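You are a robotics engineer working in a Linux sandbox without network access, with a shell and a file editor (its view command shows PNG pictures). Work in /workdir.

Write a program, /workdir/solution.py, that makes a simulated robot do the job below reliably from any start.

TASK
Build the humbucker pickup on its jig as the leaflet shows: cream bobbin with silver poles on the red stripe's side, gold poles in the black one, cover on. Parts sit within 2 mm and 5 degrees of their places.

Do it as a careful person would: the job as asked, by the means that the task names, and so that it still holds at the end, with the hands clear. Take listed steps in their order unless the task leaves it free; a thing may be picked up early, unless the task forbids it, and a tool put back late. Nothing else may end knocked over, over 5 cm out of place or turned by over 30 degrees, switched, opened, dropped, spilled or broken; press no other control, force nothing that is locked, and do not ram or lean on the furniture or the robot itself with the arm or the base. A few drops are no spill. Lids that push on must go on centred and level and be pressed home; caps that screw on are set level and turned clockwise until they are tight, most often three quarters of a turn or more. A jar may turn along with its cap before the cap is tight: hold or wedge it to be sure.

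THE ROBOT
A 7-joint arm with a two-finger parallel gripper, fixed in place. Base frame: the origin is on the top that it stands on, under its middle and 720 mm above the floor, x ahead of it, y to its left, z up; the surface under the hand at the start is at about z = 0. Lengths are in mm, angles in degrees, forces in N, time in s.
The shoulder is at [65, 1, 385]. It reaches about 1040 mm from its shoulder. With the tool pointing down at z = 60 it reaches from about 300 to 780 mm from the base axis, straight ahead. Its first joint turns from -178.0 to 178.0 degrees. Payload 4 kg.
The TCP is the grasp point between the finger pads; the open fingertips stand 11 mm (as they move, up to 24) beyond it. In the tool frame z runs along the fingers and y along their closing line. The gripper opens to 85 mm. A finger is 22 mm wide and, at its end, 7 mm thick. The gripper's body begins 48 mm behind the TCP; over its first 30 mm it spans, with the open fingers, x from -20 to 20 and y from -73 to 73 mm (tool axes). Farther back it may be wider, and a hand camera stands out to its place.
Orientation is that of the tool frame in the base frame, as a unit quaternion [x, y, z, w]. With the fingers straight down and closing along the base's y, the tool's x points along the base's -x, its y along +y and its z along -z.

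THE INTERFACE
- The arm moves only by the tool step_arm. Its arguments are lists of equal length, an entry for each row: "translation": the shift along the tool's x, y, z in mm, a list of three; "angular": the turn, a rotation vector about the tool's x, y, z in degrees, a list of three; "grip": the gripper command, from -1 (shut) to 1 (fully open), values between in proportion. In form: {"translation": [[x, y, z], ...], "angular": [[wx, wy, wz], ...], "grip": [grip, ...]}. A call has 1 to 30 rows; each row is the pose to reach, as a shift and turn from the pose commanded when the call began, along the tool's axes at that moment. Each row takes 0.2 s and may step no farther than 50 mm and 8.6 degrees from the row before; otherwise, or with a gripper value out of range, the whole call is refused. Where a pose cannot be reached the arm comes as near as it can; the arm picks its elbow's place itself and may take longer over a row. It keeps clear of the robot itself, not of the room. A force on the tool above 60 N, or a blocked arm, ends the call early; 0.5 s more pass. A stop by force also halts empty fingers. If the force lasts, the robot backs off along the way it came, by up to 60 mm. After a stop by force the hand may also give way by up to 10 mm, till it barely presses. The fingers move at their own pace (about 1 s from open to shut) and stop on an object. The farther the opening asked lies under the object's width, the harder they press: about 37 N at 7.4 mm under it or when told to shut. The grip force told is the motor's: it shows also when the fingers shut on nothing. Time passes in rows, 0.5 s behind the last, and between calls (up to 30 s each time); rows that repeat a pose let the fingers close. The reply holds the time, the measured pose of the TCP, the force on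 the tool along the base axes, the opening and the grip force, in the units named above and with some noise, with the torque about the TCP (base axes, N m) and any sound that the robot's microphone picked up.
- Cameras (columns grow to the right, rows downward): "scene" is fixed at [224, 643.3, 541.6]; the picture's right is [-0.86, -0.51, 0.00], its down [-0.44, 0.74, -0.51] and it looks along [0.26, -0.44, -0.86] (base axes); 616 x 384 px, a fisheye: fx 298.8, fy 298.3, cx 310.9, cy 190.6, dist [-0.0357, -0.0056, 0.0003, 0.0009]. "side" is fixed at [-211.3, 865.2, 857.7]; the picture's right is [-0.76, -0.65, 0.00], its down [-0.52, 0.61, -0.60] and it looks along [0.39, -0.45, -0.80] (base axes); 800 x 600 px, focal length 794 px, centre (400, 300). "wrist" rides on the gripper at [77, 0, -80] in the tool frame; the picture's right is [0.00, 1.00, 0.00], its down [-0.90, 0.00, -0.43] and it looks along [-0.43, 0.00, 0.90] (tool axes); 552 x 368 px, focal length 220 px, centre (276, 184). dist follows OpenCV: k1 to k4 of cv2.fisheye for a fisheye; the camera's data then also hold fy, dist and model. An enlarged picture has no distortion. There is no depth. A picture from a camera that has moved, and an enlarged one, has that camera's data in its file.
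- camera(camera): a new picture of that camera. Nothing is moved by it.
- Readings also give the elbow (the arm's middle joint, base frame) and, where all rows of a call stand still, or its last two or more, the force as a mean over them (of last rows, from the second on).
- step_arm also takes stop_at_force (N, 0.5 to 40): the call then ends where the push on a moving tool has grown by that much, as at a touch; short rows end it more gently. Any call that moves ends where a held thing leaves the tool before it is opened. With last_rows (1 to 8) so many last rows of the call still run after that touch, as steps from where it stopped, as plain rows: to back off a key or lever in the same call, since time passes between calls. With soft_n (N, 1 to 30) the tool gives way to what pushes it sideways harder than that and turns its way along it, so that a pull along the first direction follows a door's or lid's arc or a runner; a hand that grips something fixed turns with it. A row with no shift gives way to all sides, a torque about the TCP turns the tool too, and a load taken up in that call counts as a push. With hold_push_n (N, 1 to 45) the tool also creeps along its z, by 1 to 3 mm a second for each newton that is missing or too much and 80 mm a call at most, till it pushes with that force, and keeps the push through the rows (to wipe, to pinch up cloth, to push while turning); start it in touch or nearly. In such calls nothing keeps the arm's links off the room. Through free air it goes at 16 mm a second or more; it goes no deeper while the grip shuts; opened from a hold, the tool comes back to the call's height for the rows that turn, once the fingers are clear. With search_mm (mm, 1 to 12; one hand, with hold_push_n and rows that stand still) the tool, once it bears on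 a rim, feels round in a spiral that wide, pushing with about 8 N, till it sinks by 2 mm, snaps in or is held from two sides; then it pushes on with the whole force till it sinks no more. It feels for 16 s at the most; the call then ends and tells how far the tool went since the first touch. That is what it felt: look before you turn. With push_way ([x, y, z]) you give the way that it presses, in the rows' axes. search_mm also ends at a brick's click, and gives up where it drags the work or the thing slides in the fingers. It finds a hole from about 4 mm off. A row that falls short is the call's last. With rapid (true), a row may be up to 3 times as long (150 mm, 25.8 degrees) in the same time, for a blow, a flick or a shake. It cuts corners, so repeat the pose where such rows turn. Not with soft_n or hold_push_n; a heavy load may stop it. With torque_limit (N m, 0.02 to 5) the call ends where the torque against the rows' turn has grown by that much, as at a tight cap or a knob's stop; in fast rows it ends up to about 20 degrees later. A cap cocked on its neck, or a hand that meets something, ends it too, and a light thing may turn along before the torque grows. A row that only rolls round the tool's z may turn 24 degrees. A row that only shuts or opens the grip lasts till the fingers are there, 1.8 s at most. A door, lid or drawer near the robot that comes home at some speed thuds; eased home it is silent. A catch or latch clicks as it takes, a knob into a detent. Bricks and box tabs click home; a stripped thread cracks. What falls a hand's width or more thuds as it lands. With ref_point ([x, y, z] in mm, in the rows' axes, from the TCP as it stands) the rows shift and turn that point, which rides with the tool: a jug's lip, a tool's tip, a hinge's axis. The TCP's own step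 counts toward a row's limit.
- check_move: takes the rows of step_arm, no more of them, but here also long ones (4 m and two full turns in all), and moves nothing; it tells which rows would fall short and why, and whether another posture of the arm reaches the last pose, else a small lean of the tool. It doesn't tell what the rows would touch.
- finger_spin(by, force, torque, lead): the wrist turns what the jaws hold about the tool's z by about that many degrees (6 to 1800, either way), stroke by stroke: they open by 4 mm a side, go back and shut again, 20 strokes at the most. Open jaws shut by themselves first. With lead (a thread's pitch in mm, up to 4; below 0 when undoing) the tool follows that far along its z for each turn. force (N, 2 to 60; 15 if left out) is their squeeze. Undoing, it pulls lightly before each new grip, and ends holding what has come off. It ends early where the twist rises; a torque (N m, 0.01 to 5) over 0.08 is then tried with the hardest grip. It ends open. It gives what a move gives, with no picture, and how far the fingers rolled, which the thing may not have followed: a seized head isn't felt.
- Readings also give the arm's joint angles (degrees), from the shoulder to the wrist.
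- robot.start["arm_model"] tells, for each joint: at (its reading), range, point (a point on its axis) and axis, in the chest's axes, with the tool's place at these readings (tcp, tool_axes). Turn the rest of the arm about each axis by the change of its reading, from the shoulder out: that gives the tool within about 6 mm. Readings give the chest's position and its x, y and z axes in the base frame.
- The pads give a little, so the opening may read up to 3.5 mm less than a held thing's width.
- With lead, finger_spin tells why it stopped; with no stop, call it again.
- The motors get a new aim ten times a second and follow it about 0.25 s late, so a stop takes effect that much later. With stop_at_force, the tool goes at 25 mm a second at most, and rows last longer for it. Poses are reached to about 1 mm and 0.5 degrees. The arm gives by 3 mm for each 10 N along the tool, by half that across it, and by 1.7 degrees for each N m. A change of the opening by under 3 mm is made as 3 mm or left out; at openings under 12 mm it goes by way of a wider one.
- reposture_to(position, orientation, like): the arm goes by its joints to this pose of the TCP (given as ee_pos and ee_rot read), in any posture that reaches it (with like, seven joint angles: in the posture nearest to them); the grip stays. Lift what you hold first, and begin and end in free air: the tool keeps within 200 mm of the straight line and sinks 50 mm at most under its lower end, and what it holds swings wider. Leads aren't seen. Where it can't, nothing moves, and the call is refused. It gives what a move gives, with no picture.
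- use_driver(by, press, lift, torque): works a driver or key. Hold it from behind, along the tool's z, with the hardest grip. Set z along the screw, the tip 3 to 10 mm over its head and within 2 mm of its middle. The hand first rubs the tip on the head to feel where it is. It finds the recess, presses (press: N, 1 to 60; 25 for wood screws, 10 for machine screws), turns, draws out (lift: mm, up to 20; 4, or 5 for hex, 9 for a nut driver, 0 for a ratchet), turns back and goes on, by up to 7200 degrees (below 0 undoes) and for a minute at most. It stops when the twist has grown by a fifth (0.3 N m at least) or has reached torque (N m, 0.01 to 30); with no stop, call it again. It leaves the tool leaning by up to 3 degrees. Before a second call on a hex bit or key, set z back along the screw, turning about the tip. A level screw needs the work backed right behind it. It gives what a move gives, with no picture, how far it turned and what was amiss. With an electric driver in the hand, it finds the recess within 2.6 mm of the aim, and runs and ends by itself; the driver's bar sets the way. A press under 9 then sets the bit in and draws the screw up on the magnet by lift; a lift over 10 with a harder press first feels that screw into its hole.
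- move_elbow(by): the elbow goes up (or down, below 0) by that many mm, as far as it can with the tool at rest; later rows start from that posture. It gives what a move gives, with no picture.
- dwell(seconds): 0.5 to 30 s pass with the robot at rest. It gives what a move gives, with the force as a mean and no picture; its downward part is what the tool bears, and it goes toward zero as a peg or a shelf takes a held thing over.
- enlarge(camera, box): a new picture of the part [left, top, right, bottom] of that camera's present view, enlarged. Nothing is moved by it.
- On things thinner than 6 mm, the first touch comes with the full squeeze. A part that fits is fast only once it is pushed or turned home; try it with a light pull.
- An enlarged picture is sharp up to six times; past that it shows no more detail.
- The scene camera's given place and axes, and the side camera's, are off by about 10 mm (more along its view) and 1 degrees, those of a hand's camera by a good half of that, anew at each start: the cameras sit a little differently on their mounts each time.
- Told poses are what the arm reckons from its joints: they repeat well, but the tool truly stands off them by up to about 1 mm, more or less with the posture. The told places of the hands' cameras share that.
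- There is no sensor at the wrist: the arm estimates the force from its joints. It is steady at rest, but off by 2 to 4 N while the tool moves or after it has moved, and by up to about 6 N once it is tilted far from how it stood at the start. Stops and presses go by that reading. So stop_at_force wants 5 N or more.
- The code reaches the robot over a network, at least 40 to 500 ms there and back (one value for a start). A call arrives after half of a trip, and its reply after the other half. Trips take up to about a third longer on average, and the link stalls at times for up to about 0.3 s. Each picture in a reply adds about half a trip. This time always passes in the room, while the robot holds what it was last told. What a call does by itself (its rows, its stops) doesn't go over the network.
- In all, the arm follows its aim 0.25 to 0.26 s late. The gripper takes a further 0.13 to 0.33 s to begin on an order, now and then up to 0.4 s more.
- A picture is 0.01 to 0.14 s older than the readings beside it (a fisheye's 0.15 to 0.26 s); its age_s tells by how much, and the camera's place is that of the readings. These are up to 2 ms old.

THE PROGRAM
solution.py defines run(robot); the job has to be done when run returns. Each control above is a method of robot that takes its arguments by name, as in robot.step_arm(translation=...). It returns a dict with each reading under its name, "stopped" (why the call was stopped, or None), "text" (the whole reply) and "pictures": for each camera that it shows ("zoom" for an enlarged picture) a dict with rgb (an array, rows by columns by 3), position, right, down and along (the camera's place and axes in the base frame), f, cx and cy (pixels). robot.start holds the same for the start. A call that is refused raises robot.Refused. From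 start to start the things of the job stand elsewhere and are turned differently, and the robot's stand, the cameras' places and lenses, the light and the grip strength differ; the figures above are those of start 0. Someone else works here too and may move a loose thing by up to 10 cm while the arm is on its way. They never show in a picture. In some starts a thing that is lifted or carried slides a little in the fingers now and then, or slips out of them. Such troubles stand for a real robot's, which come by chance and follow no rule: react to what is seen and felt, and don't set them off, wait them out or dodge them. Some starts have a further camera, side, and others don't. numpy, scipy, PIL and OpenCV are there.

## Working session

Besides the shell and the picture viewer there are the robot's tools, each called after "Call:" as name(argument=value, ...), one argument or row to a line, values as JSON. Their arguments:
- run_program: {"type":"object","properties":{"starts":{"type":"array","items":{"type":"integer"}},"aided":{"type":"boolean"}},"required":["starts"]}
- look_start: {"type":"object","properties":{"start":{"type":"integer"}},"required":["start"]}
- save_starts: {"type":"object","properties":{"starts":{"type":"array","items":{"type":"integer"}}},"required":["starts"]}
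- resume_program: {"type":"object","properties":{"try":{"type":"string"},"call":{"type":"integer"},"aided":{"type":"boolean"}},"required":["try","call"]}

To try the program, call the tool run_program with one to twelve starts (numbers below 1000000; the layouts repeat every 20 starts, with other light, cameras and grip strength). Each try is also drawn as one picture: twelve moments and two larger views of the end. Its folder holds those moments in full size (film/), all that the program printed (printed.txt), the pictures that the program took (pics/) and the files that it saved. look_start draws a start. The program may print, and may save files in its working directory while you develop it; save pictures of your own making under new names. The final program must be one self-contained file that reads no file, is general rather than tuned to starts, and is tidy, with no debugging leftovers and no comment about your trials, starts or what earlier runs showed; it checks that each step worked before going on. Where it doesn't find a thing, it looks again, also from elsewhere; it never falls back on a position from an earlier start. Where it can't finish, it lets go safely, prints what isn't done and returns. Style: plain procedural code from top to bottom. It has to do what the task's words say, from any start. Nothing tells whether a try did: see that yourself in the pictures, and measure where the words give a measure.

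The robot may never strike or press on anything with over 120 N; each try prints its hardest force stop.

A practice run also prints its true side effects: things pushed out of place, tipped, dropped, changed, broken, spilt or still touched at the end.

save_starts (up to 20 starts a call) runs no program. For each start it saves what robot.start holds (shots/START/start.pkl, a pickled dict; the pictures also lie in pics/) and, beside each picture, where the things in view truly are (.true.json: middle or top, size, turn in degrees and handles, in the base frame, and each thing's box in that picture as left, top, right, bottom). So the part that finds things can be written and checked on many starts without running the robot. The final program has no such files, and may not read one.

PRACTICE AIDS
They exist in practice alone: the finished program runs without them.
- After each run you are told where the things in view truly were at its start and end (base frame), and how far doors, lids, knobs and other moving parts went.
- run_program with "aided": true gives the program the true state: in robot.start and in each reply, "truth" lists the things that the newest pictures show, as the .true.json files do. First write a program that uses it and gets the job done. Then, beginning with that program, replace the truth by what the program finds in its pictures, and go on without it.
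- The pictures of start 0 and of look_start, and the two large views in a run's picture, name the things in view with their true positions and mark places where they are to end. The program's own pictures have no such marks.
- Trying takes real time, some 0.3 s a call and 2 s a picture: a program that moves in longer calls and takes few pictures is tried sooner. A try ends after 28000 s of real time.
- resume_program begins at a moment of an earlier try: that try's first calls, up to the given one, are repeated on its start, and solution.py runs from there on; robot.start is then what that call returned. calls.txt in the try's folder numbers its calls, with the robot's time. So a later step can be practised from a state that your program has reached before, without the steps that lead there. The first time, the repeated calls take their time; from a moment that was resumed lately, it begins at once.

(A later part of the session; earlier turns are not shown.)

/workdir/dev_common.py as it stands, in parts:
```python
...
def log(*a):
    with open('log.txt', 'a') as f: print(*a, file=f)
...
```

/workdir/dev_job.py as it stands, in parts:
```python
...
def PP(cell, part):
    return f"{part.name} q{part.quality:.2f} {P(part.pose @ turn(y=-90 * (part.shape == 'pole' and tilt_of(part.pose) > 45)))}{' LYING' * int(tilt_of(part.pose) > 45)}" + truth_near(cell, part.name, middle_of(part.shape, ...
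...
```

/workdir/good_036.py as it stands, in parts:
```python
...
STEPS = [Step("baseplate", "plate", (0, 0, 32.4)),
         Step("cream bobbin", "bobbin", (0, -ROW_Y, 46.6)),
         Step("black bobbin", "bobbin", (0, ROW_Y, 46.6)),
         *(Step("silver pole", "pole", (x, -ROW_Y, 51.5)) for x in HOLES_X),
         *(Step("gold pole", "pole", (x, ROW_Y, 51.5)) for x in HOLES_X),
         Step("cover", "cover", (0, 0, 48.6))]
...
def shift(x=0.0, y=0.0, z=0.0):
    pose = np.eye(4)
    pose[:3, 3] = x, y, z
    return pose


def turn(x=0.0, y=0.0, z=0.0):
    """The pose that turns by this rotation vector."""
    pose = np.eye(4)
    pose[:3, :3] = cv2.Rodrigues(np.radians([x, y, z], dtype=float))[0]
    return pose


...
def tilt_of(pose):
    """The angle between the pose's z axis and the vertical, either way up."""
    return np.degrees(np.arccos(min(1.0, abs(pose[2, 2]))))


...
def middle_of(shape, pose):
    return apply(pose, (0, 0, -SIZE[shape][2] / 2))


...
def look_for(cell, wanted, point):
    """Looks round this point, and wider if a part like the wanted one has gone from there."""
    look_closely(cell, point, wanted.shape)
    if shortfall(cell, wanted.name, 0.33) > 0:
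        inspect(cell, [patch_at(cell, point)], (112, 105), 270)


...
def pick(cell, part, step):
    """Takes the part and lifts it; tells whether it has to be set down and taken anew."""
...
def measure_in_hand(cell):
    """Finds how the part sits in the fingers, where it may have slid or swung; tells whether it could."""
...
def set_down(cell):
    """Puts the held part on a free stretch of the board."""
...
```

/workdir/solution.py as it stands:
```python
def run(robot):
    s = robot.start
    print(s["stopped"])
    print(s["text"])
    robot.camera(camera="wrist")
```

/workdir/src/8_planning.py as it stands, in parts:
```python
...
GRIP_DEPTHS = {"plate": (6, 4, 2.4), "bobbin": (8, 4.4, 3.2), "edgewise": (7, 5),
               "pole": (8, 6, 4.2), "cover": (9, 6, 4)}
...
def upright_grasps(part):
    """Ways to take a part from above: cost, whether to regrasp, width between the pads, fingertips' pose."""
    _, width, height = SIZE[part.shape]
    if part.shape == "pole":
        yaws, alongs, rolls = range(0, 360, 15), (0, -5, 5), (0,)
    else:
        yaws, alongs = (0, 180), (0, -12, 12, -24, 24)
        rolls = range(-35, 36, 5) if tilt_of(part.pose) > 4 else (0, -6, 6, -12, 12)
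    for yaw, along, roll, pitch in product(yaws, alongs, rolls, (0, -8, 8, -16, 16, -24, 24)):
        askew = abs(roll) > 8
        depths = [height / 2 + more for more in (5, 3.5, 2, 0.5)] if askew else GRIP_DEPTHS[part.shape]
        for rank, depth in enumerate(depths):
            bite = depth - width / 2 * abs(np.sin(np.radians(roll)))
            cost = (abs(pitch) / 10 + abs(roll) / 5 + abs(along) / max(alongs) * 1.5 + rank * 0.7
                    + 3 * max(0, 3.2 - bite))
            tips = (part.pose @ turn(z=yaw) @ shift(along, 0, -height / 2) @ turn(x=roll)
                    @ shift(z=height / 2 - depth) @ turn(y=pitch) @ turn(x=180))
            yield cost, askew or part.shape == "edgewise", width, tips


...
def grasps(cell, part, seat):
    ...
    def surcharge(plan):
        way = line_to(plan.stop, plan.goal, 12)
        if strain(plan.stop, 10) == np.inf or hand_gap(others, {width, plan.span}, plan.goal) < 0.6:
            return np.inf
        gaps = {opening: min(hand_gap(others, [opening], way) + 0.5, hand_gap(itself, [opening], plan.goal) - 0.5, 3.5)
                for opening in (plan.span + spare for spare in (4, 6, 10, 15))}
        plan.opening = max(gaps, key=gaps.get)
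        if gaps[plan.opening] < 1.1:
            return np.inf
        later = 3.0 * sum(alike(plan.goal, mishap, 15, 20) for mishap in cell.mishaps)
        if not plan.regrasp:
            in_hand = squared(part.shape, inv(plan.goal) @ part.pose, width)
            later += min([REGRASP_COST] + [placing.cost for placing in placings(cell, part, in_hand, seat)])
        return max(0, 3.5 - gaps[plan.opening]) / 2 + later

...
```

Call:
resume_program(
  try="038_start925",
  call=130,
)

```text
start 925: the program ran to its end; ended at 189 s after 1 calls; force stops 1, the hardest at 60 N; side effects: none; picture: runs/039_start925/film.png
truly, at the start (base frame, mm): brass baseplate middle [130.0, 305.0, 25.0], turned -90.0 degrees; wound cream bobbin middle [206.0, 245.0, 16.0], turned -98.0 degrees; wound black bobbin middle [303.0, 353.0, 11.0], turned -86.0 degrees; silver pole piece middle [22.0, 703.0, 10.0], turned -174.0 degrees; silver pole piece middle [241.0, 722.0, 19.0], turned -139.0 degrees; silver pole piece middle [186.0, 603.0, 19.0], turned -26.0 degrees; silver pole piece middle [114.0, 427.0, 19.0], turned -41.0 degrees; gold pole piece middle [199.0, 687.0, 19.0], turned 35.0 degrees; gold pole piece middle [64.0, 667.0, 5.0], turned 87.0 degrees; gold pole piece middle [65.0, 595.0, 5.0], turned 91.0 degrees; gold pole piece middle [94.0, 491.0, 19.0], turned 43.0 degrees; black pickup cover middle [271.0, 610.0, 17.0], turned -84.0 degrees; pickup jig middle [180.0, 470.0, 24.0], turned -90.0 degrees; pickup parts board middle [190.0, 470.0, 9.0], turned -90.0 degrees; pickup leaflet middle [450.0, 491.0, 133.0], turned -92.0 degrees
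truly, at the end (base frame, mm): brass baseplate middle [180.0, 470.0, 36.0], turned -90.0 degrees; wound cream bobbin middle [169.0, 469.0, 39.0], turned -90.0 degrees; wound black bobbin middle [308.0, 355.0, 7.0], turned -86.0 degrees; silver pole piece middle [22.0, 703.0, 10.0], turned -174.0 degrees; silver pole piece middle [241.0, 722.0, 19.0], turned -139.0 degrees; silver pole piece middle [186.0, 603.0, 19.0], turned -26.0 degrees; silver pole piece middle [114.0, 427.0, 19.0], turned -41.0 degrees; gold pole piece middle [199.0, 687.0, 19.0], turned 35.0 degrees; gold pole piece middle [64.0, 667.0, 5.0], turned 87.0 degrees; gold pole piece middle [65.0, 595.0, 5.0], turned 91.0 degrees; gold pole piece middle [94.0, 491.0, 19.0], turned 43.0 degrees; black pickup cover middle [271.0, 610.0, 17.0], turned -84.0 degrees; pickup jig middle [180.0, 470.0, 24.0], turned -90.0 degrees; pickup parts board middle [190.0, 470.0, 9.0], turned -90.0 degrees; pickup leaflet middle [450.0, 491.0, 133.0], turned -92.0 degrees; blue flannel middle [330.0, 49.0, 17.0], its own corners [[300.0, 122.0, 1.0], [256.0, 22.0, 2.0], [353.0, -47.0, 7.0], [404.0, 129.0, 3.0]], 30% lying open
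stopped in row 4: the force on the tool passed its limit at 60 N (the readings are from after the stop); the commanded pose is now the measured one
clock: 189.0
ee_pos: [303.9, 355.4, 41.4]
ee_rot: [0.679, 0.734, -0.01, -0.009]
force: [-2.4, -0.6, 5.4]
mean force: [-0.02, -1.01, 5.05]
moment: [0.24, -0.02, 0.12]
grip_width: 8.0
gripper_force: 5.0
joint angles: [37.8, 55.4, -25.2, 107.9, 45.1, 27.9, -0.3]
elbow: [336.1, 205.9, 626.0]
joints allow a turn about the tool's z of: [270.0, -200.0]
chest position: [0.0, 0.2, 384.6]
chest axes: [[1.0, 0.0, 0.0], [0.0, 1.0, 0.0001], [0.0, -0.0001, 1.0]]
stops so far: 1, the hardest at 60 N
stopped in row 4: the force on the tool passed its limit at 60 N (the readings are from after the stop); the commanded pose is now the measured one
```

Call:
resume_program(
  try="038_start925",
  call=129,
)

```text
start 925: the program ran to its end; ended at 187 s after 1 calls; force stops 0; side effects: none; picture: runs/040_start925/film.png
truly, at the start (base frame, mm): brass baseplate middle [130.0, 305.0, 25.0], turned -90.0 degrees; wound cream bobbin middle [206.0, 245.0, 16.0], turned -98.0 degrees; wound black bobbin middle [303.0, 353.0, 11.0], turned -86.0 degrees; silver pole piece middle [22.0, 703.0, 10.0], turned -174.0 degrees; silver pole piece middle [241.0, 722.0, 19.0], turned -139.0 degrees; silver pole piece middle [186.0, 603.0, 19.0], turned -26.0 degrees; silver pole piece middle [114.0, 427.0, 19.0], turned -41.0 degrees; gold pole piece middle [199.0, 687.0, 19.0], turned 35.0 degrees; gold pole piece middle [64.0, 667.0, 5.0], turned 87.0 degrees; gold pole piece middle [65.0, 595.0, 5.0], turned 91.0 degrees; gold pole piece middle [94.0, 491.0, 19.0], turned 43.0 degrees; black pickup cover middle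 [271.0, 610.0, 17.0], turned -84.0 degrees; pickup jig middle [180.0, 470.0, 24.0], turned -90.0 degrees; pickup parts board middle [190.0, 470.0, 9.0], turned -90.0 degrees; pickup leaflet middle [450.0, 491.0, 133.0], turned -92.0 degrees
truly, at the end (base frame, mm): brass baseplate middle [180.0, 470.0, 36.0], turned -90.0 degrees; wound cream bobbin middle [169.0, 469.0, 39.0], turned -90.0 degrees; wound black bobbin middle [303.0, 353.0, 11.0], turned -86.0 degrees; silver pole piece middle [22.0, 703.0, 10.0], turned -174.0 degrees; silver pole piece middle [241.0, 722.0, 19.0], turned -139.0 degrees; silver pole piece middle [186.0, 603.0, 19.0], turned -26.0 degrees; silver pole piece middle [114.0, 427.0, 19.0], turned -41.0 degrees; gold pole piece middle [199.0, 687.0, 19.0], turned 35.0 degrees; gold pole piece middle [64.0, 667.0, 5.0], turned 87.0 degrees; gold pole piece middle [65.0, 595.0, 5.0], turned 91.0 degrees; gold pole piece middle [94.0, 491.0, 19.0], turned 43.0 degrees; black pickup cover middle [271.0, 610.0, 17.0], turned -84.0 degrees; pickup jig middle [180.0, 470.0, 24.0], turned -90.0 degrees; pickup parts board middle [190.0, 470.0, 9.0], turned -90.0 degrees; pickup leaflet middle [450.0, 491.0, 133.0], turned -92.0 degrees; blue flannel middle [330.0, 49.0, 17.0], its own corners [[300.0, 122.0, 1.0], [256.0, 22.0, 2.0], [353.0, -47.0, 7.0], [404.0, 129.0, 3.0]], 30% lying open
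None
clock: 186.9
ee_pos: [302.6, 353.4, 34.2]
ee_rot: [0.679, 0.734, -0.014, -0.008]
force: [-0.5, -0.2, 0.3]
moment: [0.03, 0.05, 0.28]
grip_width: 36.4
gripper_force: 0.1
joint angles: [38.0, 56.3, -24.7, 107.7, 45.4, 27.6, -0.5]
elbow: [338.0, 210.1, 621.0]
joints allow a turn about the tool's z of: [270.0, -200.0]
chest position: [0.0, 0.2, 384.6]
chest axes: [[1.0, 0.0, 0.0], [0.0, 1.0, 0.0], [0.0, 0.0, 1.0]]
```

```bash
cd /workdir && cp good_036.py solution.py
for d in runs/0[1-3]*_start*; do s=${d##*start}; l=$((s % 20)); case $l in 5|8|9|19) n=${d#runs/}; n=${n%%_*}; if [ $((10#$n)) -ge 17 ]; then echo "== $d layout $l: $(grep -i bobbin $d/printed.txt 2>/dev/null | tr '\n' '|' | cut -c1-200)"; fi;; esac; done
cat dev_common.py dev_job.py | head -150; cat build.sh lg.sh
```

```text
== runs/017_start25 layout 5: Trying again: the black bobbin is not where it was seen.|
== runs/017_start29 layout 9: 
== runs/017_start39 layout 19: 
== runs/018_start205 layout 5: 
== runs/018_start208 layout 8: 
== runs/018_start209 layout 9: 
== runs/022_start219 layout 19: 
== runs/022_start225 layout 5: 
== runs/022_start228 layout 8: 
== runs/023_start405 layout 5: Trying again: the black bobbin is not in the fingers.|
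== runs/023_start408 layout 8: 
== runs/023_start409 layout 9: 
== runs/024_start419 layout 19: 
== runs/024_start428 layout 8: 
== runs/025_start505 layout 5: 
== runs/025_start509 layout 9: 
== runs/025_start519 layout 19: 
== runs/026_start605 layout 5: Trying again: the black bobbin is not in the fingers.|
== runs/026_start619 layout 19: 
== runs/027_start509 layout 9: 
== runs/028_start705 layout 5: 
== runs/028_start708 layout 8: 
== runs/028_start709 layout 9: 
== runs/031_start708 layout 8: 
== runs/034_start809 layout 9: 
== runs/035_start825 layout 5: 
== runs/035_start828 layout 8: 
== runs/035_start839 layout 19: 
== runs/037_start839 layout 19: 
== runs/038_start909 layout 9: 
== runs/038_start925 layout 5: Trying again: the black bobbin is not in the fingers.|
== runs/038_start939 layout 19: 
== runs/039_start925 layout 5: 

# ================================================================ dev hooks
import pickle, time, traceback
np.set_printoptions(precision=2, suppress=True, linewidth=200)
def log(*a):
    with open('log.txt', 'a') as f: print(*a, file=f)
def P(pose): return f"{pose[:3,3].round(1)} yaw {yaw_of(pose):.1f} tilt {tilt_of(pose):.1f}"
def pack(view):
    return dict(rgb=view.rgb.astype(np.uint8), told=view.told, pose=view.pose, tool=view.tool, opening=view.opening, focal=view.focal, centre=view.centre)
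_send = send
def send(cell, poses, **options):
    s = _send(cell, poses, **options); r = cell.reading
    log(f"   send n{len(poses)} t{r['clock']} {P(poses[-1])} err {(cell.tool[:3,3]-poses[-1][:3,3]).round(1)} F{r['force']} w{r['grip_width']} q{[round(a) for a in r['joint angles']]}", options or '', s or '')
    return s
_arm_can = arm_can
def arm_can(cell, poses):
    stride = int(np.ceil(len(poses) / 28))
    try: t = cell.robot.check_move(**as_rows(cell, poses[::-stride][::-1]))["text"]
    except cell.robot.Refused as e: t = f'fall short: refused {e}'
    if 'fall short' in t: log('   CHECK', P(poses[-1]), t[:260])
    return 'fall short' not in t

# ---- dev: log of the whole job
SHOTS = []; EVENTS = []; CTX = []
def truth_near(cell, name, point):
    best = None
    for t in cell.reading.get('truth', []) or []:
        if all(w in t['name'] for w in name.split()) and 'centre' in t:
            d = np.subtract(point, t['centre'])
            if best is None or norm(d) < norm(best[0]): best = d, t
    return '' if best is None else f" | off truth {best[0].round(1)} yaw {best[1].get('yaw')} tilt {best[1].get('tilt')}"
def PP(cell, part):
    return f"{part.name} q{part.quality:.2f} {P(part.pose @ turn(y=-90 * (part.shape == 'pole' and tilt_of(part.pose) > 45)))}{' LYING' * int(tilt_of(part.pose) > 45)}" + truth_near(cell, part.name, middle_of(part.shape, part.pose))
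_snap = snap
def snap(cell, corners):
    v = _snap(cell, corners); v.index = len(SHOTS)
    SHOTS.append(dict(pack(v), ctx=list(CTX), truth=cell.reading.get('truth')))
    log(f"   snap #{v.index} {CTX[-1:]} f{v.focal[0]:.0f}")
    return v
_fit = fit
def fit(shape, guess, views, spread, reaches, frame=None, hidden=None):
    pose, q = _fit(shape, guess, views, spread, reaches, frame, hidden)
    if CTX and CTX[-1] in LOGGED_FITS:
        log(f"     fit {shape if isinstance(shape, str) else 'assembly'} #{[v.index for v in views]} q{q:.2f} moved {to_vector(inv(guess) @ pose)}")
        EVENTS.append(dict(ctx=CTX[-1], shape=shape, guess=guess, pose=pose, q=q, views=[v.index for v in views]))
    return pose, q
LOGGED_FITS = {'confirm', 'measure_in_hand', 'fit_jig', 'seen_at_seat', 'off_centre'}
def traced(name, after=None):
    f = globals().get(name)
    if f is None: return
    def g(cell, *a, **k):
        CTX.append(name); t0 = time.process_time()
        log(f"{' ' * (len(CTX) - 1)}> {name} t{cell.reading['clock']}", *[x.name if hasattr(x, 'name') else x for x in a if hasattr(x, 'name') or isinstance(x, str)])
        try:
            r = f(cell, *a, **k)
        except Trouble as e:
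            log(f"{' ' * (len(CTX) - 1)}! {name}: {e}"); raise
        finally:
            CTX.pop()
        if after: after(cell, r, *a)
        if time.process_time() - t0 > 3: log(f"{' ' * len(CTX)}  ({name} cpu {time.process_time() - t0:.0f})")
        return r
    globals()[name] = g
def show_loose(cell, *_):
    for p in sorted(cell.loose, key=lambda p: p.name): log('    loose', PP(cell, p))
traced('find_station', lambda c, r: log('station', P(c.jig), '| board', P(inv(c.jig) @ c.board), '| leaflet', P(inv(c.jig) @ c.leaflet), '| mount', to_vector(c.mount), truth_near(c, 'jig', apply(c.jig, (0, 0, 24)))))
traced('inspect', show_loose)
traced('lower_in', lambda c, r, plan, seat: log('    lowered', r, '', 'play', plan.play, 'off', (inv(seat) @ c.tool @ c.held.in_hand)[:3, 3]))
traced('off_centre', lambda c, r, *_: log('    off centre', c.jig[:2, :2].T @ r, 'tool', P(c.tool)))
traced('confirm', lambda c, r, p: log('    confirmed', PP(c, p)))
traced('measure_in_hand', lambda c, r: log('    in hand', r, to_vector(c.held.in_hand @ turn(x=180)), PP(c, c.held)))
traced('fit_jig', lambda c, r, *_: log('    jig', r, P(c.jig), truth_near(c, 'jig', apply(c.jig, (0, 0, 24)))))
traced('seen_at_seat', lambda c, r, s, *_: log('    at seat', None if r is None else f'{to_vector(inv(seat_of(c, s)) @ r.pose)} ' + PP(c, r)))
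for _name in 'survey pick insert set_down try_step clear_up let_go look_closely look_for examine look_at_jig press_home'.split(): traced(_name)
_travel = travel
def travel(cell, plans):
    plan = _travel(cell, plans)
    extra = {k: (round(float(v), 1) if not isinstance(v, (bool, np.bool_)) else v) for k, v in vars(plan).items() if np.ndim(v) == 0}
    if CTX[-1:] != ['inspect'] and CTX[-1:] != ['find_station']: log('    plan', extra, 'goal', P(plan.goal))
    return plan
_new_cell = new_cell
def new_cell(robot):
    global CELL
    CELL = _new_cell(robot); return CELL
_run = run
def run(robot):
    try: _run(robot)
    except Exception: log(traceback.format_exc()); print('CRASH')
    c = CELL
    log('END t', c.reading['clock'], 'cpu', round(time.process_time()), 'built', len(c.built), 'shots', len(SHOTS))
    pickle.dump(dict(shots=SHOTS, events=EVENTS, jig=c.jig, board=c.board, leaflet=c.leaflet, mount=c.mount), open('job.pkl', 'wb'))
#!/bin/bash
# build.sh [dev files...]: solution.py = src/* + dev files; lib.py = src/* alone
cd /workdir; cat src/*.py | python3 -c "import sys;print(sys.stdin.read().rstrip())" > lib.py; cat lib.py "$@" > solution.py; python3 -c "import solution"
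#!/bin/bash
# lg.sh run [pattern]: short log
grep -v "^   send\|snap #\|     fit \|cpu [0-9]*)" /workdir/runs/$1/log.txt | cut -c1-${W:-200}
```

```bash
cd /workdir && python3 - <<'EOF'
import re
p='src/8_planning.py'; s=open(p).read()
old='''            tips = (part.pose @ turn(z=yaw) @ shift(along, 0, -height / 2) @ turn(x=roll)
                    @ shift(z=height / 2 - depth) @ turn(y=pitch) @ turn(x=180))
'''
new='''            tips = (part.pose @ turn(z=yaw) @ shift(along, 0, -height / 2) @ turn(x=roll)
                    @ shift(0, downhill, height / 2 - depth) @ turn(y=pitch) @ turn(x=180))
'''
assert old in s; s=s.replace(old,new)
old='''        depths = [height / 2 + more for more in (5, 3.5, 2, 0.5)] if askew else GRIP_DEPTHS[part.shape]
'''
new=old+'''        # Aimed downhill, one finger slides a leaning part off its prop before the other can ride up its top.
        downhill = -10 * (part.pose @ turn(z=yaw))[2, 1] * askew
'''
assert old in s; s=s.replace(old,new)
s=s.replace("for spare in (4, 6, 10, 15))}","for spare in (4, 6, 10, 15, 20))}")
open(p,'w').write(s)
EOF
cat > dev_lean.py <<'EOF'

# ---- dev: only take the leaning parts and set them down
def build(cell):
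    for first in [p for p in cell.loose if p.shape != 'pole' and tilt_of(p.pose) > 8]:
        step = [s for s in STEPS if s.name == first.name][0]
        look_for(cell, first, middle_of(first.shape, first.pose))
        part = [p for p in cell.loose if p.name == step.name][0]
        log('LEAN', PP(cell, part))
        try:
            r = pick(cell, part, step)
            log('PICKED', r, cell.reading['grip_width'], measure_in_hand(cell))
            set_down(cell)
        except Trouble as t:
            log('MISSED', t); print('missed', t)
EOF
./build.sh dev_common.py dev_job.py dev_lean.py
grep -n "plan {" runs/026_start605/log.txt runs/022_start225/log.txt runs/022_start228/log.txt runs/022_start219/log.txt runs/034_start809/log.txt | grep "regrasp': \(np.\)\?True" | grep "span': 2[01]" | cut -c1-260
```

```text
runs/026_start605/log.txt:214:    plan {'cost': 14.3, 'regrasp': True, 'span': 21.0, 'opening': 36.0} goal [302.3 353.3  34.9] yaw 94.3 tilt 0.8
runs/022_start225/log.txt:218:    plan {'cost': 13.6, 'regrasp': True, 'span': 21.0, 'opening': 36.0} goal [302.9 352.4  33.4] yaw 94.3 tilt 1.1
runs/034_start809/log.txt:235:    plan {'cost': 13.2, 'regrasp': True, 'span': 21.0, 'opening': 36.0} goal [343.2 222.4  35.2] yaw 103.0 tilt 3.6
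```

Call:
run_program(
  starts=[925,605,405,1005,1025,1045,1009,1029,1008,1019],
)

```text
start 925: the program ran to its end; ended at 125 s after 78 calls; force stops 0; side effects: none; picture: runs/041_start925/film.png
truly, at the start (base frame, mm): brass baseplate middle [130.0, 305.0, 25.0], turned -90.0 degrees; wound cream bobbin middle [206.0, 245.0, 16.0], turned -98.0 degrees; wound black bobbin middle [303.0, 353.0, 11.0], turned -86.0 degrees; silver pole piece middle [22.0, 703.0, 10.0], turned -174.0 degrees; silver pole piece middle [241.0, 722.0, 19.0], turned -139.0 degrees; silver pole piece middle [186.0, 603.0, 19.0], turned -26.0 degrees; silver pole piece middle [114.0, 427.0, 19.0], turned -41.0 degrees; gold pole piece middle [199.0, 687.0, 19.0], turned 35.0 degrees; gold pole piece middle [64.0, 667.0, 5.0], turned 87.0 degrees; gold pole piece middle [65.0, 595.0, 5.0], turned 91.0 degrees; gold pole piece middle [94.0, 491.0, 19.0], turned 43.0 degrees; black pickup cover middle [271.0, 610.0, 17.0], turned -84.0 degrees; pickup jig middle [180.0, 470.0, 24.0], turned -90.0 degrees; pickup parts board middle [190.0, 470.0, 9.0], turned -90.0 degrees; pickup leaflet middle [450.0, 491.0, 133.0], turned -92.0 degrees
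truly, at the end (base frame, mm): brass baseplate middle [130.0, 305.0, 25.0], turned -90.0 degrees; wound cream bobbin middle [206.0, 245.0, 16.0], turned -98.0 degrees; wound black bobbin middle [321.0, 355.0, 7.0], turned -85.0 degrees; silver pole piece middle [22.0, 703.0, 10.0], turned -174.0 degrees; silver pole piece middle [241.0, 722.0, 19.0], turned -139.0 degrees; silver pole piece middle [186.0, 603.0, 19.0], turned -26.0 degrees; silver pole piece middle [114.0, 427.0, 19.0], turned -41.0 degrees; gold pole piece middle [199.0, 687.0, 19.0], turned 35.0 degrees; gold pole piece middle [64.0, 667.0, 5.0], turned 87.0 degrees; gold pole piece middle [65.0, 595.0, 5.0], turned 91.0 degrees; gold pole piece middle [94.0, 491.0, 19.0], turned 43.0 degrees; black pickup cover middle [271.0, 610.0, 17.0], turned -84.0 degrees; pickup leaflet middle [450.0, 491.0, 133.0], turned -92.0 degrees; pickup jig middle [180.0, 470.0, 24.0], turned -90.0 degrees; pickup parts board middle [190.0, 470.0, 9.0], turned -90.0 degrees; blue flannel middle [330.0, 49.0, 17.0], its own corners [[300.0, 122.0, 1.0], [256.0, 22.0, 2.0], [353.0, -47.0, 7.0], [404.0, 129.0, 3.0]], 30% lying open
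missed the black bobbin is not in the fingers
The pickup is built.

start 605: the program ran to its end; ended at 149 s after 82 calls; force stops 0; side effects: none; picture: runs/041_start605/film.png
truly, at the start (base frame, mm): brass baseplate middle [130.0, 305.0, 25.0], turned -90.0 degrees; wound cream bobbin middle [206.0, 245.0, 16.0], turned -98.0 degrees; wound black bobbin middle [303.0, 353.0, 11.0], turned -86.0 degrees; silver pole piece middle [22.0, 703.0, 10.0], turned -174.0 degrees; silver pole piece middle [241.0, 722.0, 19.0], turned -139.0 degrees; silver pole piece middle [186.0, 603.0, 19.0], turned -26.0 degrees; silver pole piece middle [114.0, 427.0, 19.0], turned -41.0 degrees; gold pole piece middle [199.0, 687.0, 19.0], turned 35.0 degrees; gold pole piece middle [64.0, 667.0, 5.0], turned 87.0 degrees; gold pole piece middle [65.0, 595.0, 5.0], turned 91.0 degrees; gold pole piece middle [94.0, 491.0, 19.0], turned 43.0 degrees; black pickup cover middle [271.0, 610.0, 17.0], turned -84.0 degrees; pickup jig middle [180.0, 470.0, 24.0], turned -90.0 degrees; pickup parts board middle [190.0, 470.0, 9.0], turned -90.0 degrees
truly, at the end (base frame, mm): brass baseplate middle [130.0, 305.0, 25.0], turned -90.0 degrees; wound cream bobbin middle [206.0, 245.0, 16.0], turned -98.0 degrees; wound black bobbin middle [311.0, 355.0, 7.0], turned -85.0 degrees; silver pole piece middle [22.0, 703.0, 10.0], turned -174.0 degrees; silver pole piece middle [241.0, 722.0, 19.0], turned -139.0 degrees; silver pole piece middle [186.0, 603.0, 19.0], turned -26.0 degrees; silver pole piece middle [114.0, 427.0, 19.0], turned -41.0 degrees; gold pole piece middle [199.0, 687.0, 19.0], turned 35.0 degrees; gold pole piece middle [64.0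, 667.0, 5.0], turned 87.0 degrees; gold pole piece middle [65.0, 595.0, 5.0], turned 91.0 degrees; gold pole piece middle [94.0, 491.0, 19.0], turned 43.0 degrees; black pickup cover middle [271.0, 610.0, 17.0], turned -84.0 degrees; pickup leaflet middle [450.0, 491.0, 133.0], turned -92.0 degrees; pickup jig middle [180.0, 470.0, 24.0], turned -90.0 degrees; pickup parts board middle [190.0, 470.0, 9.0], turned -90.0 degrees; blue flannel middle [330.0, 49.0, 17.0], its own corners [[300.0, 122.0, 1.0], [256.0, 22.0, 2.0], [353.0, -47.0, 7.0], [404.0, 129.0, 3.0]], 30% lying open
missed the black bobbin is not in the fingers
The pickup is built.

start 405: the program ran to its end; ended at 151 s after 83 calls; force stops 0; side effects: none; picture: runs/041_start405/film.png
truly, at the start (base frame, mm): brass baseplate middle [130.0, 305.0, 25.0], turned -90.0 degrees; wound cream bobbin middle [206.0, 245.0, 16.0], turned -98.0 degrees; wound black bobbin middle [303.0, 353.0, 11.0], turned -86.0 degrees; silver pole piece middle [22.0, 703.0, 10.0], turned -174.0 degrees; silver pole piece middle [241.0, 722.0, 19.0], turned -139.0 degrees; silver pole piece middle [186.0, 603.0, 19.0], turned -26.0 degrees; silver pole piece middle [114.0, 427.0, 19.0], turned -41.0 degrees; gold pole piece middle [199.0, 687.0, 19.0], turned 35.0 degrees; gold pole piece middle [64.0, 667.0, 5.0], turned 87.0 degrees; gold pole piece middle [65.0, 595.0, 5.0], turned 91.0 degrees; gold pole piece middle [94.0, 491.0, 19.0], turned 43.0 degrees; black pickup cover middle [271.0, 610.0, 17.0], turned -84.0 degrees; pickup leaflet middle [450.0, 491.0, 133.0], turned -92.0 degrees; blue flannel middle [330.0, 49.0, 17.0], its own corners [[300.0, 122.0, 1.0], [256.0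, 22.0, 2.0], [353.0, -47.0, 7.0], [404.0, 129.0, 3.0]], 30% lying open; pickup jig middle [180.0, 470.0, 24.0], turned -90.0 degrees
truly, at the end (base frame, mm): brass baseplate middle [130.0, 305.0, 25.0], turned -90.0 degrees; wound cream bobbin middle [206.0, 245.0, 16.0], turned -98.0 degrees; wound black bobbin middle [313.0, 356.0, 7.0], turned -82.0 degrees; silver pole piece middle [22.0, 703.0, 10.0], turned -174.0 degrees; silver pole piece middle [241.0, 722.0, 19.0], turned -139.0 degrees; silver pole piece middle [186.0, 603.0, 19.0], turned -26.0 degrees; silver pole piece middle [114.0, 427.0, 19.0], turned -41.0 degrees; gold pole piece middle [199.0, 687.0, 19.0], turned 35.0 degrees; gold pole piece middle [64.0, 667.0, 5.0], turned 87.0 degrees; gold pole piece middle [65.0, 595.0, 5.0], turned 91.0 degrees; gold pole piece middle [94.0, 491.0, 19.0], turned 43.0 degrees; black pickup cover middle [271.0, 610.0, 17.0], turned -84.0 degrees; pickup leaflet middle [450.0, 491.0, 133.0], turned -92.0 degrees; pickup jig middle [180.0, 470.0, 24.0], turned -90.0 degrees; pickup parts board middle [190.0, 470.0, 9.0], turned -90.0 degrees; blue flannel middle [330.0, 49.0, 17.0], its own corners [[300.0, 122.0, 1.0], [256.0, 22.0, 2.0], [353.0, -47.0, 7.0], [404.0, 129.0, 3.0]], 30% lying open
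missed the black bobbin is not in the fingers
The pickup is built.

start 1005: the program ran to its end; ended at 159 s after 90 calls; force stops 0; side effects: none; picture: runs/041_start1005/film.png
truly, at the start (base frame, mm): brass baseplate middle [130.0, 305.0, 25.0], turned -90.0 degrees; wound cream bobbin middle [206.0, 245.0, 16.0], turned -98.0 degrees; wound black bobbin middle [303.0, 353.0, 11.0], turned -86.0 degrees; silver pole piece middle [22.0, 703.0, 10.0], turned -174.0 degrees; silver pole piece middle [241.0, 722.0, 19.0], turned -139.0 degrees; silver pole piece middle [186.0, 603.0, 19.0], turned -26.0 degrees; silver pole piece middle [114.0, 427.0, 19.0], turned -41.0 degrees; gold pole piece middle [199.0, 687.0, 19.0], turned 35.0 degrees; gold pole piece middle [64.0, 667.0, 5.0], turned 87.0 degrees; gold pole piece middle [65.0, 595.0, 5.0], turned 91.0 degrees; gold pole piece middle [94.0, 491.0, 19.0], turned 43.0 degrees; black pickup cover middle [271.0, 610.0, 17.0], turned -84.0 degrees; pickup leaflet middle [450.0, 491.0, 133.0], turned -92.0 degrees; pickup jig middle [180.0, 470.0, 24.0], turned -90.0 degrees; pickup parts board middle [190.0, 470.0, 9.0], turned -90.0 degrees; blue flannel middle [330.0, 49.0, 17.0], its own corners [[300.0, 122.0, 1.0], [256.0, 22.0, 2.0], [353.0, -47.0, 7.0], [404.0, 129.0, 3.0]], 30% lying open
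truly, at the end (base frame, mm): brass baseplate middle [130.0, 305.0, 25.0], turned -90.0 degrees; wound cream bobbin middle [206.0, 245.0, 16.0], turned -98.0 degrees; wound black bobbin middle [246.0, 339.0, 16.0], turned -120.0 degrees; silver pole piece middle [22.0, 703.0, 10.0], turned -174.0 degrees; silver pole piece middle [241.0, 722.0, 19.0], turned -139.0 degrees; silver pole piece middle [186.0, 603.0, 19.0], turned -26.0 degrees; silver pole piece middle [114.0, 427.0, 19.0], turned -41.0 degrees; gold pole piece middle [199.0, 687.0, 19.0], turned 35.0 degrees; gold pole piece middle [64.0, 667.0, 5.0], turned 87.0 degrees; gold pole piece middle [65.0, 595.0, 5.0], turned 91.0 degrees; gold pole piece middle [94.0, 491.0, 19.0], turned 43.0 degrees; black pickup cover middle [271.0, 610.0, 17.0], turned -84.0 degrees; pickup jig middle [180.0, 470.0, 24.0], turned -90.0 degrees; pickup parts board middle [190.0, 470.0, 9.0], turned -90.0 degrees; pickup leaflet middle [450.0, 491.0, 133.0], turned -92.0 degrees; blue flannel middle [330.0, 49.0, 17.0], its own corners [[300.0, 122.0, 1.0], [256.0, 22.0, 2.0], [353.0, -47.0, 7.0], [404.0, 129.0, 3.0]], 30% lying open
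The pickup is built.

start 1025: the program ran to its end; ended at 159 s after 77 calls; force stops 0; side effects: none; picture: runs/041_start1025/film.png
truly, at the start (base frame, mm): brass baseplate middle [130.0, 305.0, 25.0], turned -90.0 degrees; wound cream bobbin middle [206.0, 245.0, 16.0], turned -98.0 degrees; wound black bobbin middle [303.0, 353.0, 11.0], turned -86.0 degrees; silver pole piece middle [22.0, 703.0, 10.0], turned -174.0 degrees; silver pole piece middle [241.0, 722.0, 19.0], turned -139.0 degrees; silver pole piece middle [186.0, 603.0, 19.0], turned -26.0 degrees; silver pole piece middle [114.0, 427.0, 19.0], turned -41.0 degrees; gold pole piece middle [199.0, 687.0, 19.0], turned 35.0 degrees; gold pole piece middle [64.0, 667.0, 5.0], turned 87.0 degrees; gold pole piece middle [65.0, 595.0, 5.0], turned 91.0 degrees; gold pole piece middle [94.0, 491.0, 19.0], turned 43.0 degrees; black pickup cover middle [271.0, 610.0, 17.0], turned -84.0 degrees; pickup jig middle [180.0, 470.0, 24.0], turned -90.0 degrees; pickup parts board middle [190.0, 470.0, 9.0], turned -90.0 degrees
truly, at the end (base frame, mm): brass baseplate middle [130.0, 305.0, 25.0], turned -90.0 degrees; wound cream bobbin middle [206.0, 245.0, 16.0], turned -98.0 degrees; wound black bobbin middle [324.0, 288.0, 7.0], turned -87.0 degrees; silver pole piece middle [22.0, 703.0, 10.0], turned -174.0 degrees; silver pole piece middle [241.0, 722.0, 19.0], turned -139.0 degrees; silver pole piece middle [186.0, 603.0, 19.0], turned -26.0 degrees; silver pole piece middle [114.0, 427.0, 19.0], turned -41.0 degrees; gold pole piece middle [199.0, 687.0, 19.0], turned 35.0 degrees; gold pole piece middle [64.0, 667.0, 5.0], turned 87.0 degrees; gold pole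 piece middle [65.0, 595.0, 5.0], turned 91.0 degrees; gold pole piece middle [94.0, 491.0, 19.0], turned 43.0 degrees; black pickup cover middle [271.0, 610.0, 17.0], turned -84.0 degrees; pickup leaflet middle [450.0, 491.0, 133.0], turned -92.0 degrees; pickup jig middle [180.0, 470.0, 24.0], turned -90.0 degrees; pickup parts board middle [190.0, 470.0, 9.0], turned -90.0 degrees; blue flannel middle [330.0, 49.0, 17.0], its own corners [[300.0, 122.0, 1.0], [256.0, 22.0, 2.0], [353.0, -47.0, 7.0], [404.0, 129.0, 3.0]], 30% lying open
missed the black bobbin is not where it was seen
The pickup is built.

start 1045: the program ran to its end; ended at 141 s after 78 calls; force stops 0; side effects: none; picture: runs/041_start1045/film.png
truly, at the start (base frame, mm): brass baseplate middle [130.0, 305.0, 25.0], turned -90.0 degrees; wound cream bobbin middle [206.0, 245.0, 16.0], turned -98.0 degrees; wound black bobbin middle [303.0, 353.0, 11.0], turned -86.0 degrees; silver pole piece middle [22.0, 703.0, 10.0], turned -174.0 degrees; silver pole piece middle [241.0, 722.0, 19.0], turned -139.0 degrees; silver pole piece middle [186.0, 603.0, 19.0], turned -26.0 degrees; silver pole piece middle [114.0, 427.0, 19.0], turned -41.0 degrees; gold pole piece middle [199.0, 687.0, 19.0], turned 35.0 degrees; gold pole piece middle [64.0, 667.0, 5.0], turned 87.0 degrees; gold pole piece middle [65.0, 595.0, 5.0], turned 91.0 degrees; gold pole piece middle [94.0, 491.0, 19.0], turned 43.0 degrees; black pickup cover middle [271.0, 610.0, 17.0], turned -84.0 degrees; pickup jig middle [180.0, 470.0, 24.0], turned -90.0 degrees; pickup parts board middle [190.0, 470.0, 9.0], turned -90.0 degrees; pickup leaflet middle [450.0, 491.0, 133.0], turned -92.0 degrees
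truly, at the end (base frame, mm): brass baseplate middle [130.0, 305.0, 25.0], turned -90.0 degrees; wound cream bobbin middle [206.0, 245.0, 16.0], turned -98.0 degrees; wound black bobbin middle [315.0, 355.0, 7.0], turned -84.0 degrees; silver pole piece middle [22.0, 703.0, 10.0], turned -174.0 degrees; silver pole piece middle [241.0, 722.0, 19.0], turned -139.0 degrees; silver pole piece middle [186.0, 603.0, 19.0], turned -26.0 degrees; silver pole piece middle [114.0, 427.0, 19.0], turned -41.0 degrees; gold pole piece middle [199.0, 687.0, 19.0], turned 35.0 degrees; gold pole piece middle [64.0, 667.0, 5.0], turned 87.0 degrees; gold pole piece middle [65.0, 595.0, 5.0], turned 91.0 degrees; gold pole piece middle [94.0, 491.0, 19.0], turned 43.0 degrees; black pickup cover middle [271.0, 610.0, 17.0], turned -84.0 degrees; pickup leaflet middle [450.0, 491.0, 133.0], turned -92.0 degrees; pickup jig middle [180.0, 470.0, 24.0], turned -90.0 degrees; pickup parts board middle [190.0, 470.0, 9.0], turned -90.0 degrees; blue flannel middle [330.0, 49.0, 17.0], its own corners [[300.0, 122.0, 1.0], [256.0, 22.0, 2.0], [353.0, -47.0, 7.0], [404.0, 129.0, 3.0]], 30% lying open
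missed the black bobbin is not in the fingers
The pickup is built.

start 1009: the program ran to its end; ended at 156 s after 90 calls; force stops 0; side effects: none; picture: runs/041_start1009/film.png
truly, at the start (base frame, mm): brass baseplate middle [180.0, 255.0, 25.0], turned -90.0 degrees; wound cream bobbin middle [249.0, 215.0, 16.0], turned 95.0 degrees; wound black bobbin middle [349.0, 197.0, 13.0], turned 103.0 degrees; silver pole piece middle [120.0, 638.0, 10.0], turned 119.0 degrees; silver pole piece middle [209.0, 613.0, 23.0], turned -90.0 degrees; silver pole piece middle [114.0, 265.0, 10.0], turned -151.0 degrees; silver pole piece middle [91.0, 349.0, 10.0], turned -127.0 degrees; gold pole piece middle [236.0, 611.0, 19.0], turned 140.0 degrees; gold pole piece middle [277.0, 559.0, 19.0], turned 74.0 degrees; gold pole piece middle [121.0, 341.0, 10.0], turned 45.0 degrees; gold pole piece middle [119.0, 304.0, 10.0], turned 173.0 degrees; black pickup cover middle [319.0, 644.0, 17.0], turned 33.0 degrees; pickup leaflet middle [488.0, 368.0, 133.0], turned -91.0 degrees; blue flannel middle [380.0, -1.0, 17.0], its own corners [[350.0, 72.0, 1.0], [306.0, -28.0, 2.0], [403.0, -97.0, 7.0], [454.0, 79.0, 3.0]], 30% lying open; pickup jig middle [230.0, 420.0, 24.0], turned -90.0 degrees
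truly, at the end (base frame, mm): brass baseplate middle [180.0, 255.0, 25.0], turned -90.0 degrees; wound cream bobbin middle [249.0, 215.0, 16.0], turned 95.0 degrees; wound black bobbin middle [295.0, 290.0, 16.0], turned 88.0 degrees; silver pole piece middle [120.0, 638.0, 10.0], turned 119.0 degrees; silver pole piece middle [209.0, 613.0, 23.0], turned -90.0 degrees; silver pole piece middle [114.0, 265.0, 10.0], turned -151.0 degrees; silver pole piece middle [91.0, 349.0, 10.0], turned -127.0 degrees; gold pole piece middle [236.0, 611.0, 19.0], turned 140.0 degrees; gold pole piece middle [277.0, 559.0, 19.0], turned 74.0 degrees; gold pole piece middle [121.0, 341.0, 10.0], turned 45.0 degrees; gold pole piece middle [119.0, 304.0, 10.0], turned 173.0 degrees; black pickup cover middle [319.0, 644.0, 17.0], turned 33.0 degrees; pickup jig middle [230.0, 420.0, 24.0], turned -90.0 degrees; pickup leaflet middle [488.0, 368.0, 133.0], turned -91.0 degrees; pickup parts board middle [240.0, 420.0, 9.0], turned -90.0 degrees; blue flannel middle [380.0, -1.0, 17.0], its own corners [[350.0, 72.0, 1.0], [306.0, -28.0, 2.0], [403.0, -97.0, 7.0], [454.0, 79.0, 3.0]], 30% lying open
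The pickup is built.

start 1029: the program ran to its end; ended at 171 s after 90 calls; force stops 0; side effects: none; picture: runs/041_start1029/film.png
truly, at the start (base frame, mm): brass baseplate middle [180.0, 255.0, 25.0], turned -90.0 degrees; wound cream bobbin middle [249.0, 215.0, 16.0], turned 95.0 degrees; wound black bobbin middle [349.0, 197.0, 13.0], turned 103.0 degrees; silver pole piece middle [120.0, 638.0, 10.0], turned 119.0 degrees; silver pole piece middle [209.0, 613.0, 23.0], turned -90.0 degrees; silver pole piece middle [114.0, 265.0, 10.0], turned -151.0 degrees; silver pole piece middle [91.0, 349.0, 10.0], turned -127.0 degrees; gold pole piece middle [236.0, 611.0, 19.0], turned 140.0 degrees; gold pole piece middle [277.0, 559.0, 19.0], turned 74.0 degrees; gold pole piece middle [121.0, 341.0, 10.0], turned 45.0 degrees; gold pole piece middle [119.0, 304.0, 10.0], turned 173.0 degrees; black pickup cover middle [319.0, 644.0, 17.0], turned 33.0 degrees; pickup jig middle [230.0, 420.0, 24.0], turned -90.0 degrees; pickup parts board middle [240.0, 420.0, 9.0], turned -90.0 degrees
truly, at the end (base frame, mm): brass baseplate middle [180.0, 255.0, 25.0], turned -90.0 degrees; wound cream bobbin middle [249.0, 215.0, 16.0], turned 95.0 degrees; wound black bobbin middle [297.0, 288.0, 16.0], turned 91.0 degrees; silver pole piece middle [120.0, 638.0, 10.0], turned 119.0 degrees; silver pole piece middle [209.0, 613.0, 23.0], turned -90.0 degrees; silver pole piece middle [114.0, 265.0, 10.0], turned -151.0 degrees; silver pole piece middle [91.0, 349.0, 10.0], turned -127.0 degrees; gold pole piece middle [236.0, 611.0, 19.0], turned 140.0 degrees; gold pole piece middle [277.0, 559.0, 19.0], turned 74.0 degrees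; gold pole piece middle [121.0, 341.0, 10.0], turned 45.0 degrees; gold pole piece middle [119.0, 304.0, 10.0], turned 173.0 degrees; black pickup cover middle [319.0, 644.0, 17.0], turned 33.0 degrees; pickup jig middle [230.0, 420.0, 24.0], turned -90.0 degrees; pickup leaflet middle [488.0, 368.0, 133.0], turned -91.0 degrees; pickup parts board middle [240.0, 420.0, 9.0], turned -90.0 degrees; blue flannel middle [380.0, -1.0, 17.0], its own corners [[350.0, 72.0, 1.0], [306.0, -28.0, 2.0], [403.0, -97.0, 7.0], [454.0, 79.0, 3.0]], 30% lying open
The pickup is built.

start 1008: the program ran to its end; ended at 191 s after 96 calls; force stops 0; side effects: none; picture: runs/041_start1008/film.png
truly, at the start (base frame, mm): brass baseplate middle [308.0, 53.0, 25.0], turned -135.0 degrees; wound cream bobbin middle [354.0, 7.0, 16.0], turned -135.0 degrees; wound black bobbin middle [424.0, -67.0, 14.0], turned -104.0 degrees; silver pole piece middle [540.0, 383.0, 10.0], turned 155.0 degrees; silver pole piece middle [681.0, 265.0, 19.0], turned 81.0 degrees; silver pole piece middle [477.0, 302.0, 10.0], turned 29.0 degrees; silver pole piece middle [276.0, 112.0, 10.0], turned 116.0 degrees; gold pole piece middle [537.0, 189.0, 19.0], turned -58.0 degrees; gold pole piece middle [600.0, 262.0, 19.0], turned -22.0 degrees; gold pole piece middle [412.0, 202.0, 19.0], turned -52.0 degrees; gold pole piece middle [448.0, 268.0, 10.0], turned -160.0 degrees; black pickup cover middle [643.0, 192.0, 17.0], turned 138.0 degrees
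truly, at the end (base frame, mm): brass baseplate middle [308.0, 53.0, 25.0], turned -135.0 degrees; wound cream bobbin middle [354.0, 7.0, 16.0], turned -135.0 degrees; wound black bobbin middle [374.0, 263.0, 7.0], turned -135.0 degrees; silver pole piece middle [540.0, 383.0, 10.0], turned 155.0 degrees; silver pole piece middle [681.0, 265.0, 19.0], turned 81.0 degrees; silver pole piece middle [477.0, 302.0, 10.0], turned 29.0 degrees; silver pole piece middle [276.0, 112.0, 10.0], turned 116.0 degrees; gold pole piece middle [537.0, 189.0, 19.0], turned -58.0 degrees; gold pole piece middle [600.0, 262.0, 19.0], turned -22.0 degrees; gold pole piece middle [412.0, 202.0, 19.0], turned -52.0 degrees; gold pole piece middle [448.0, 268.0, 10.0], turned -160.0 degrees; black pickup cover middle [643.0, 192.0, 17.0], turned 138.0 degrees; pickup jig middle [460.0, 134.0, 24.0], turned -135.0 degrees; pickup parts board middle [467.0, 127.0, 9.0], turned -135.0 degrees; pickup leaflet middle [655.0, -55.0, 133.0], turned -134.0 degrees
The pickup is built.

start 1019: the program ran to its end; ended at 192 s after 93 calls; force stops 0; side effects: none; picture: runs/041_start1019/film.png
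truly, at the start (base frame, mm): brass baseplate middle [53.0, -237.0, 25.0], turned 135.0 degrees; wound cream bobbin middle [7.0, -283.0, 16.0], turned 135.0 degrees; wound black bobbin middle [-93.0, -322.0, 15.0], turned 163.0 degrees; silver pole piece middle [412.0, -440.0, 10.0], turned 151.0 degrees; silver pole piece middle [269.0, -531.0, 19.0], turned 111.0 degrees; silver pole piece middle [234.0, -336.0, 10.0], turned 8.0 degrees; silver pole piece middle [156.0, -267.0, 5.0], turned -41.0 degrees; gold pole piece middle [216.0, -540.0, 19.0], turned 70.0 degrees; gold pole piece middle [278.0, -607.0, 19.0], turned -94.0 degrees; gold pole piece middle [177.0, -238.0, 10.0], turned 96.0 degrees; gold pole piece middle [253.0, -366.0, 10.0], turned 93.0 degrees; black pickup cover middle [30.0, -439.0, 17.0], turned 160.0 degrees; pickup jig middle [134.0, -389.0, 24.0], turned 135.0 degrees; pickup parts board middle [127.0, -396.0, 9.0], turned 135.0 degrees
truly, at the end (base frame, mm): brass baseplate middle [53.0, -237.0, 25.0], turned 135.0 degrees; wound cream bobbin middle [7.0, -283.0, 16.0], turned 135.0 degrees; wound black bobbin middle [319.0, -361.0, 7.0], turned 135.0 degrees; silver pole piece middle [412.0, -440.0, 10.0], turned 151.0 degrees; silver pole piece middle [269.0, -531.0, 19.0], turned 111.0 degrees; silver pole piece middle [234.0, -336.0, 10.0], turned 8.0 degrees; silver pole piece middle [156.0, -267.0, 5.0], turned -41.0 degrees; gold pole piece middle [216.0, -540.0, 19.0], turned 70.0 degrees; gold pole piece middle [278.0, -607.0, 19.0], turned -94.0 degrees; gold pole piece middle [177.0, -238.0, 10.0], turned 96.0 degrees; gold pole piece middle [253.0, -366.0, 10.0], turned 93.0 degrees; black pickup cover middle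 [30.0, -439.0, 17.0], turned 160.0 degrees; pickup jig middle [134.0, -389.0, 24.0], turned 135.0 degrees; pickup parts board middle [127.0, -396.0, 9.0], turned 135.0 degrees
The pickup is built.
```

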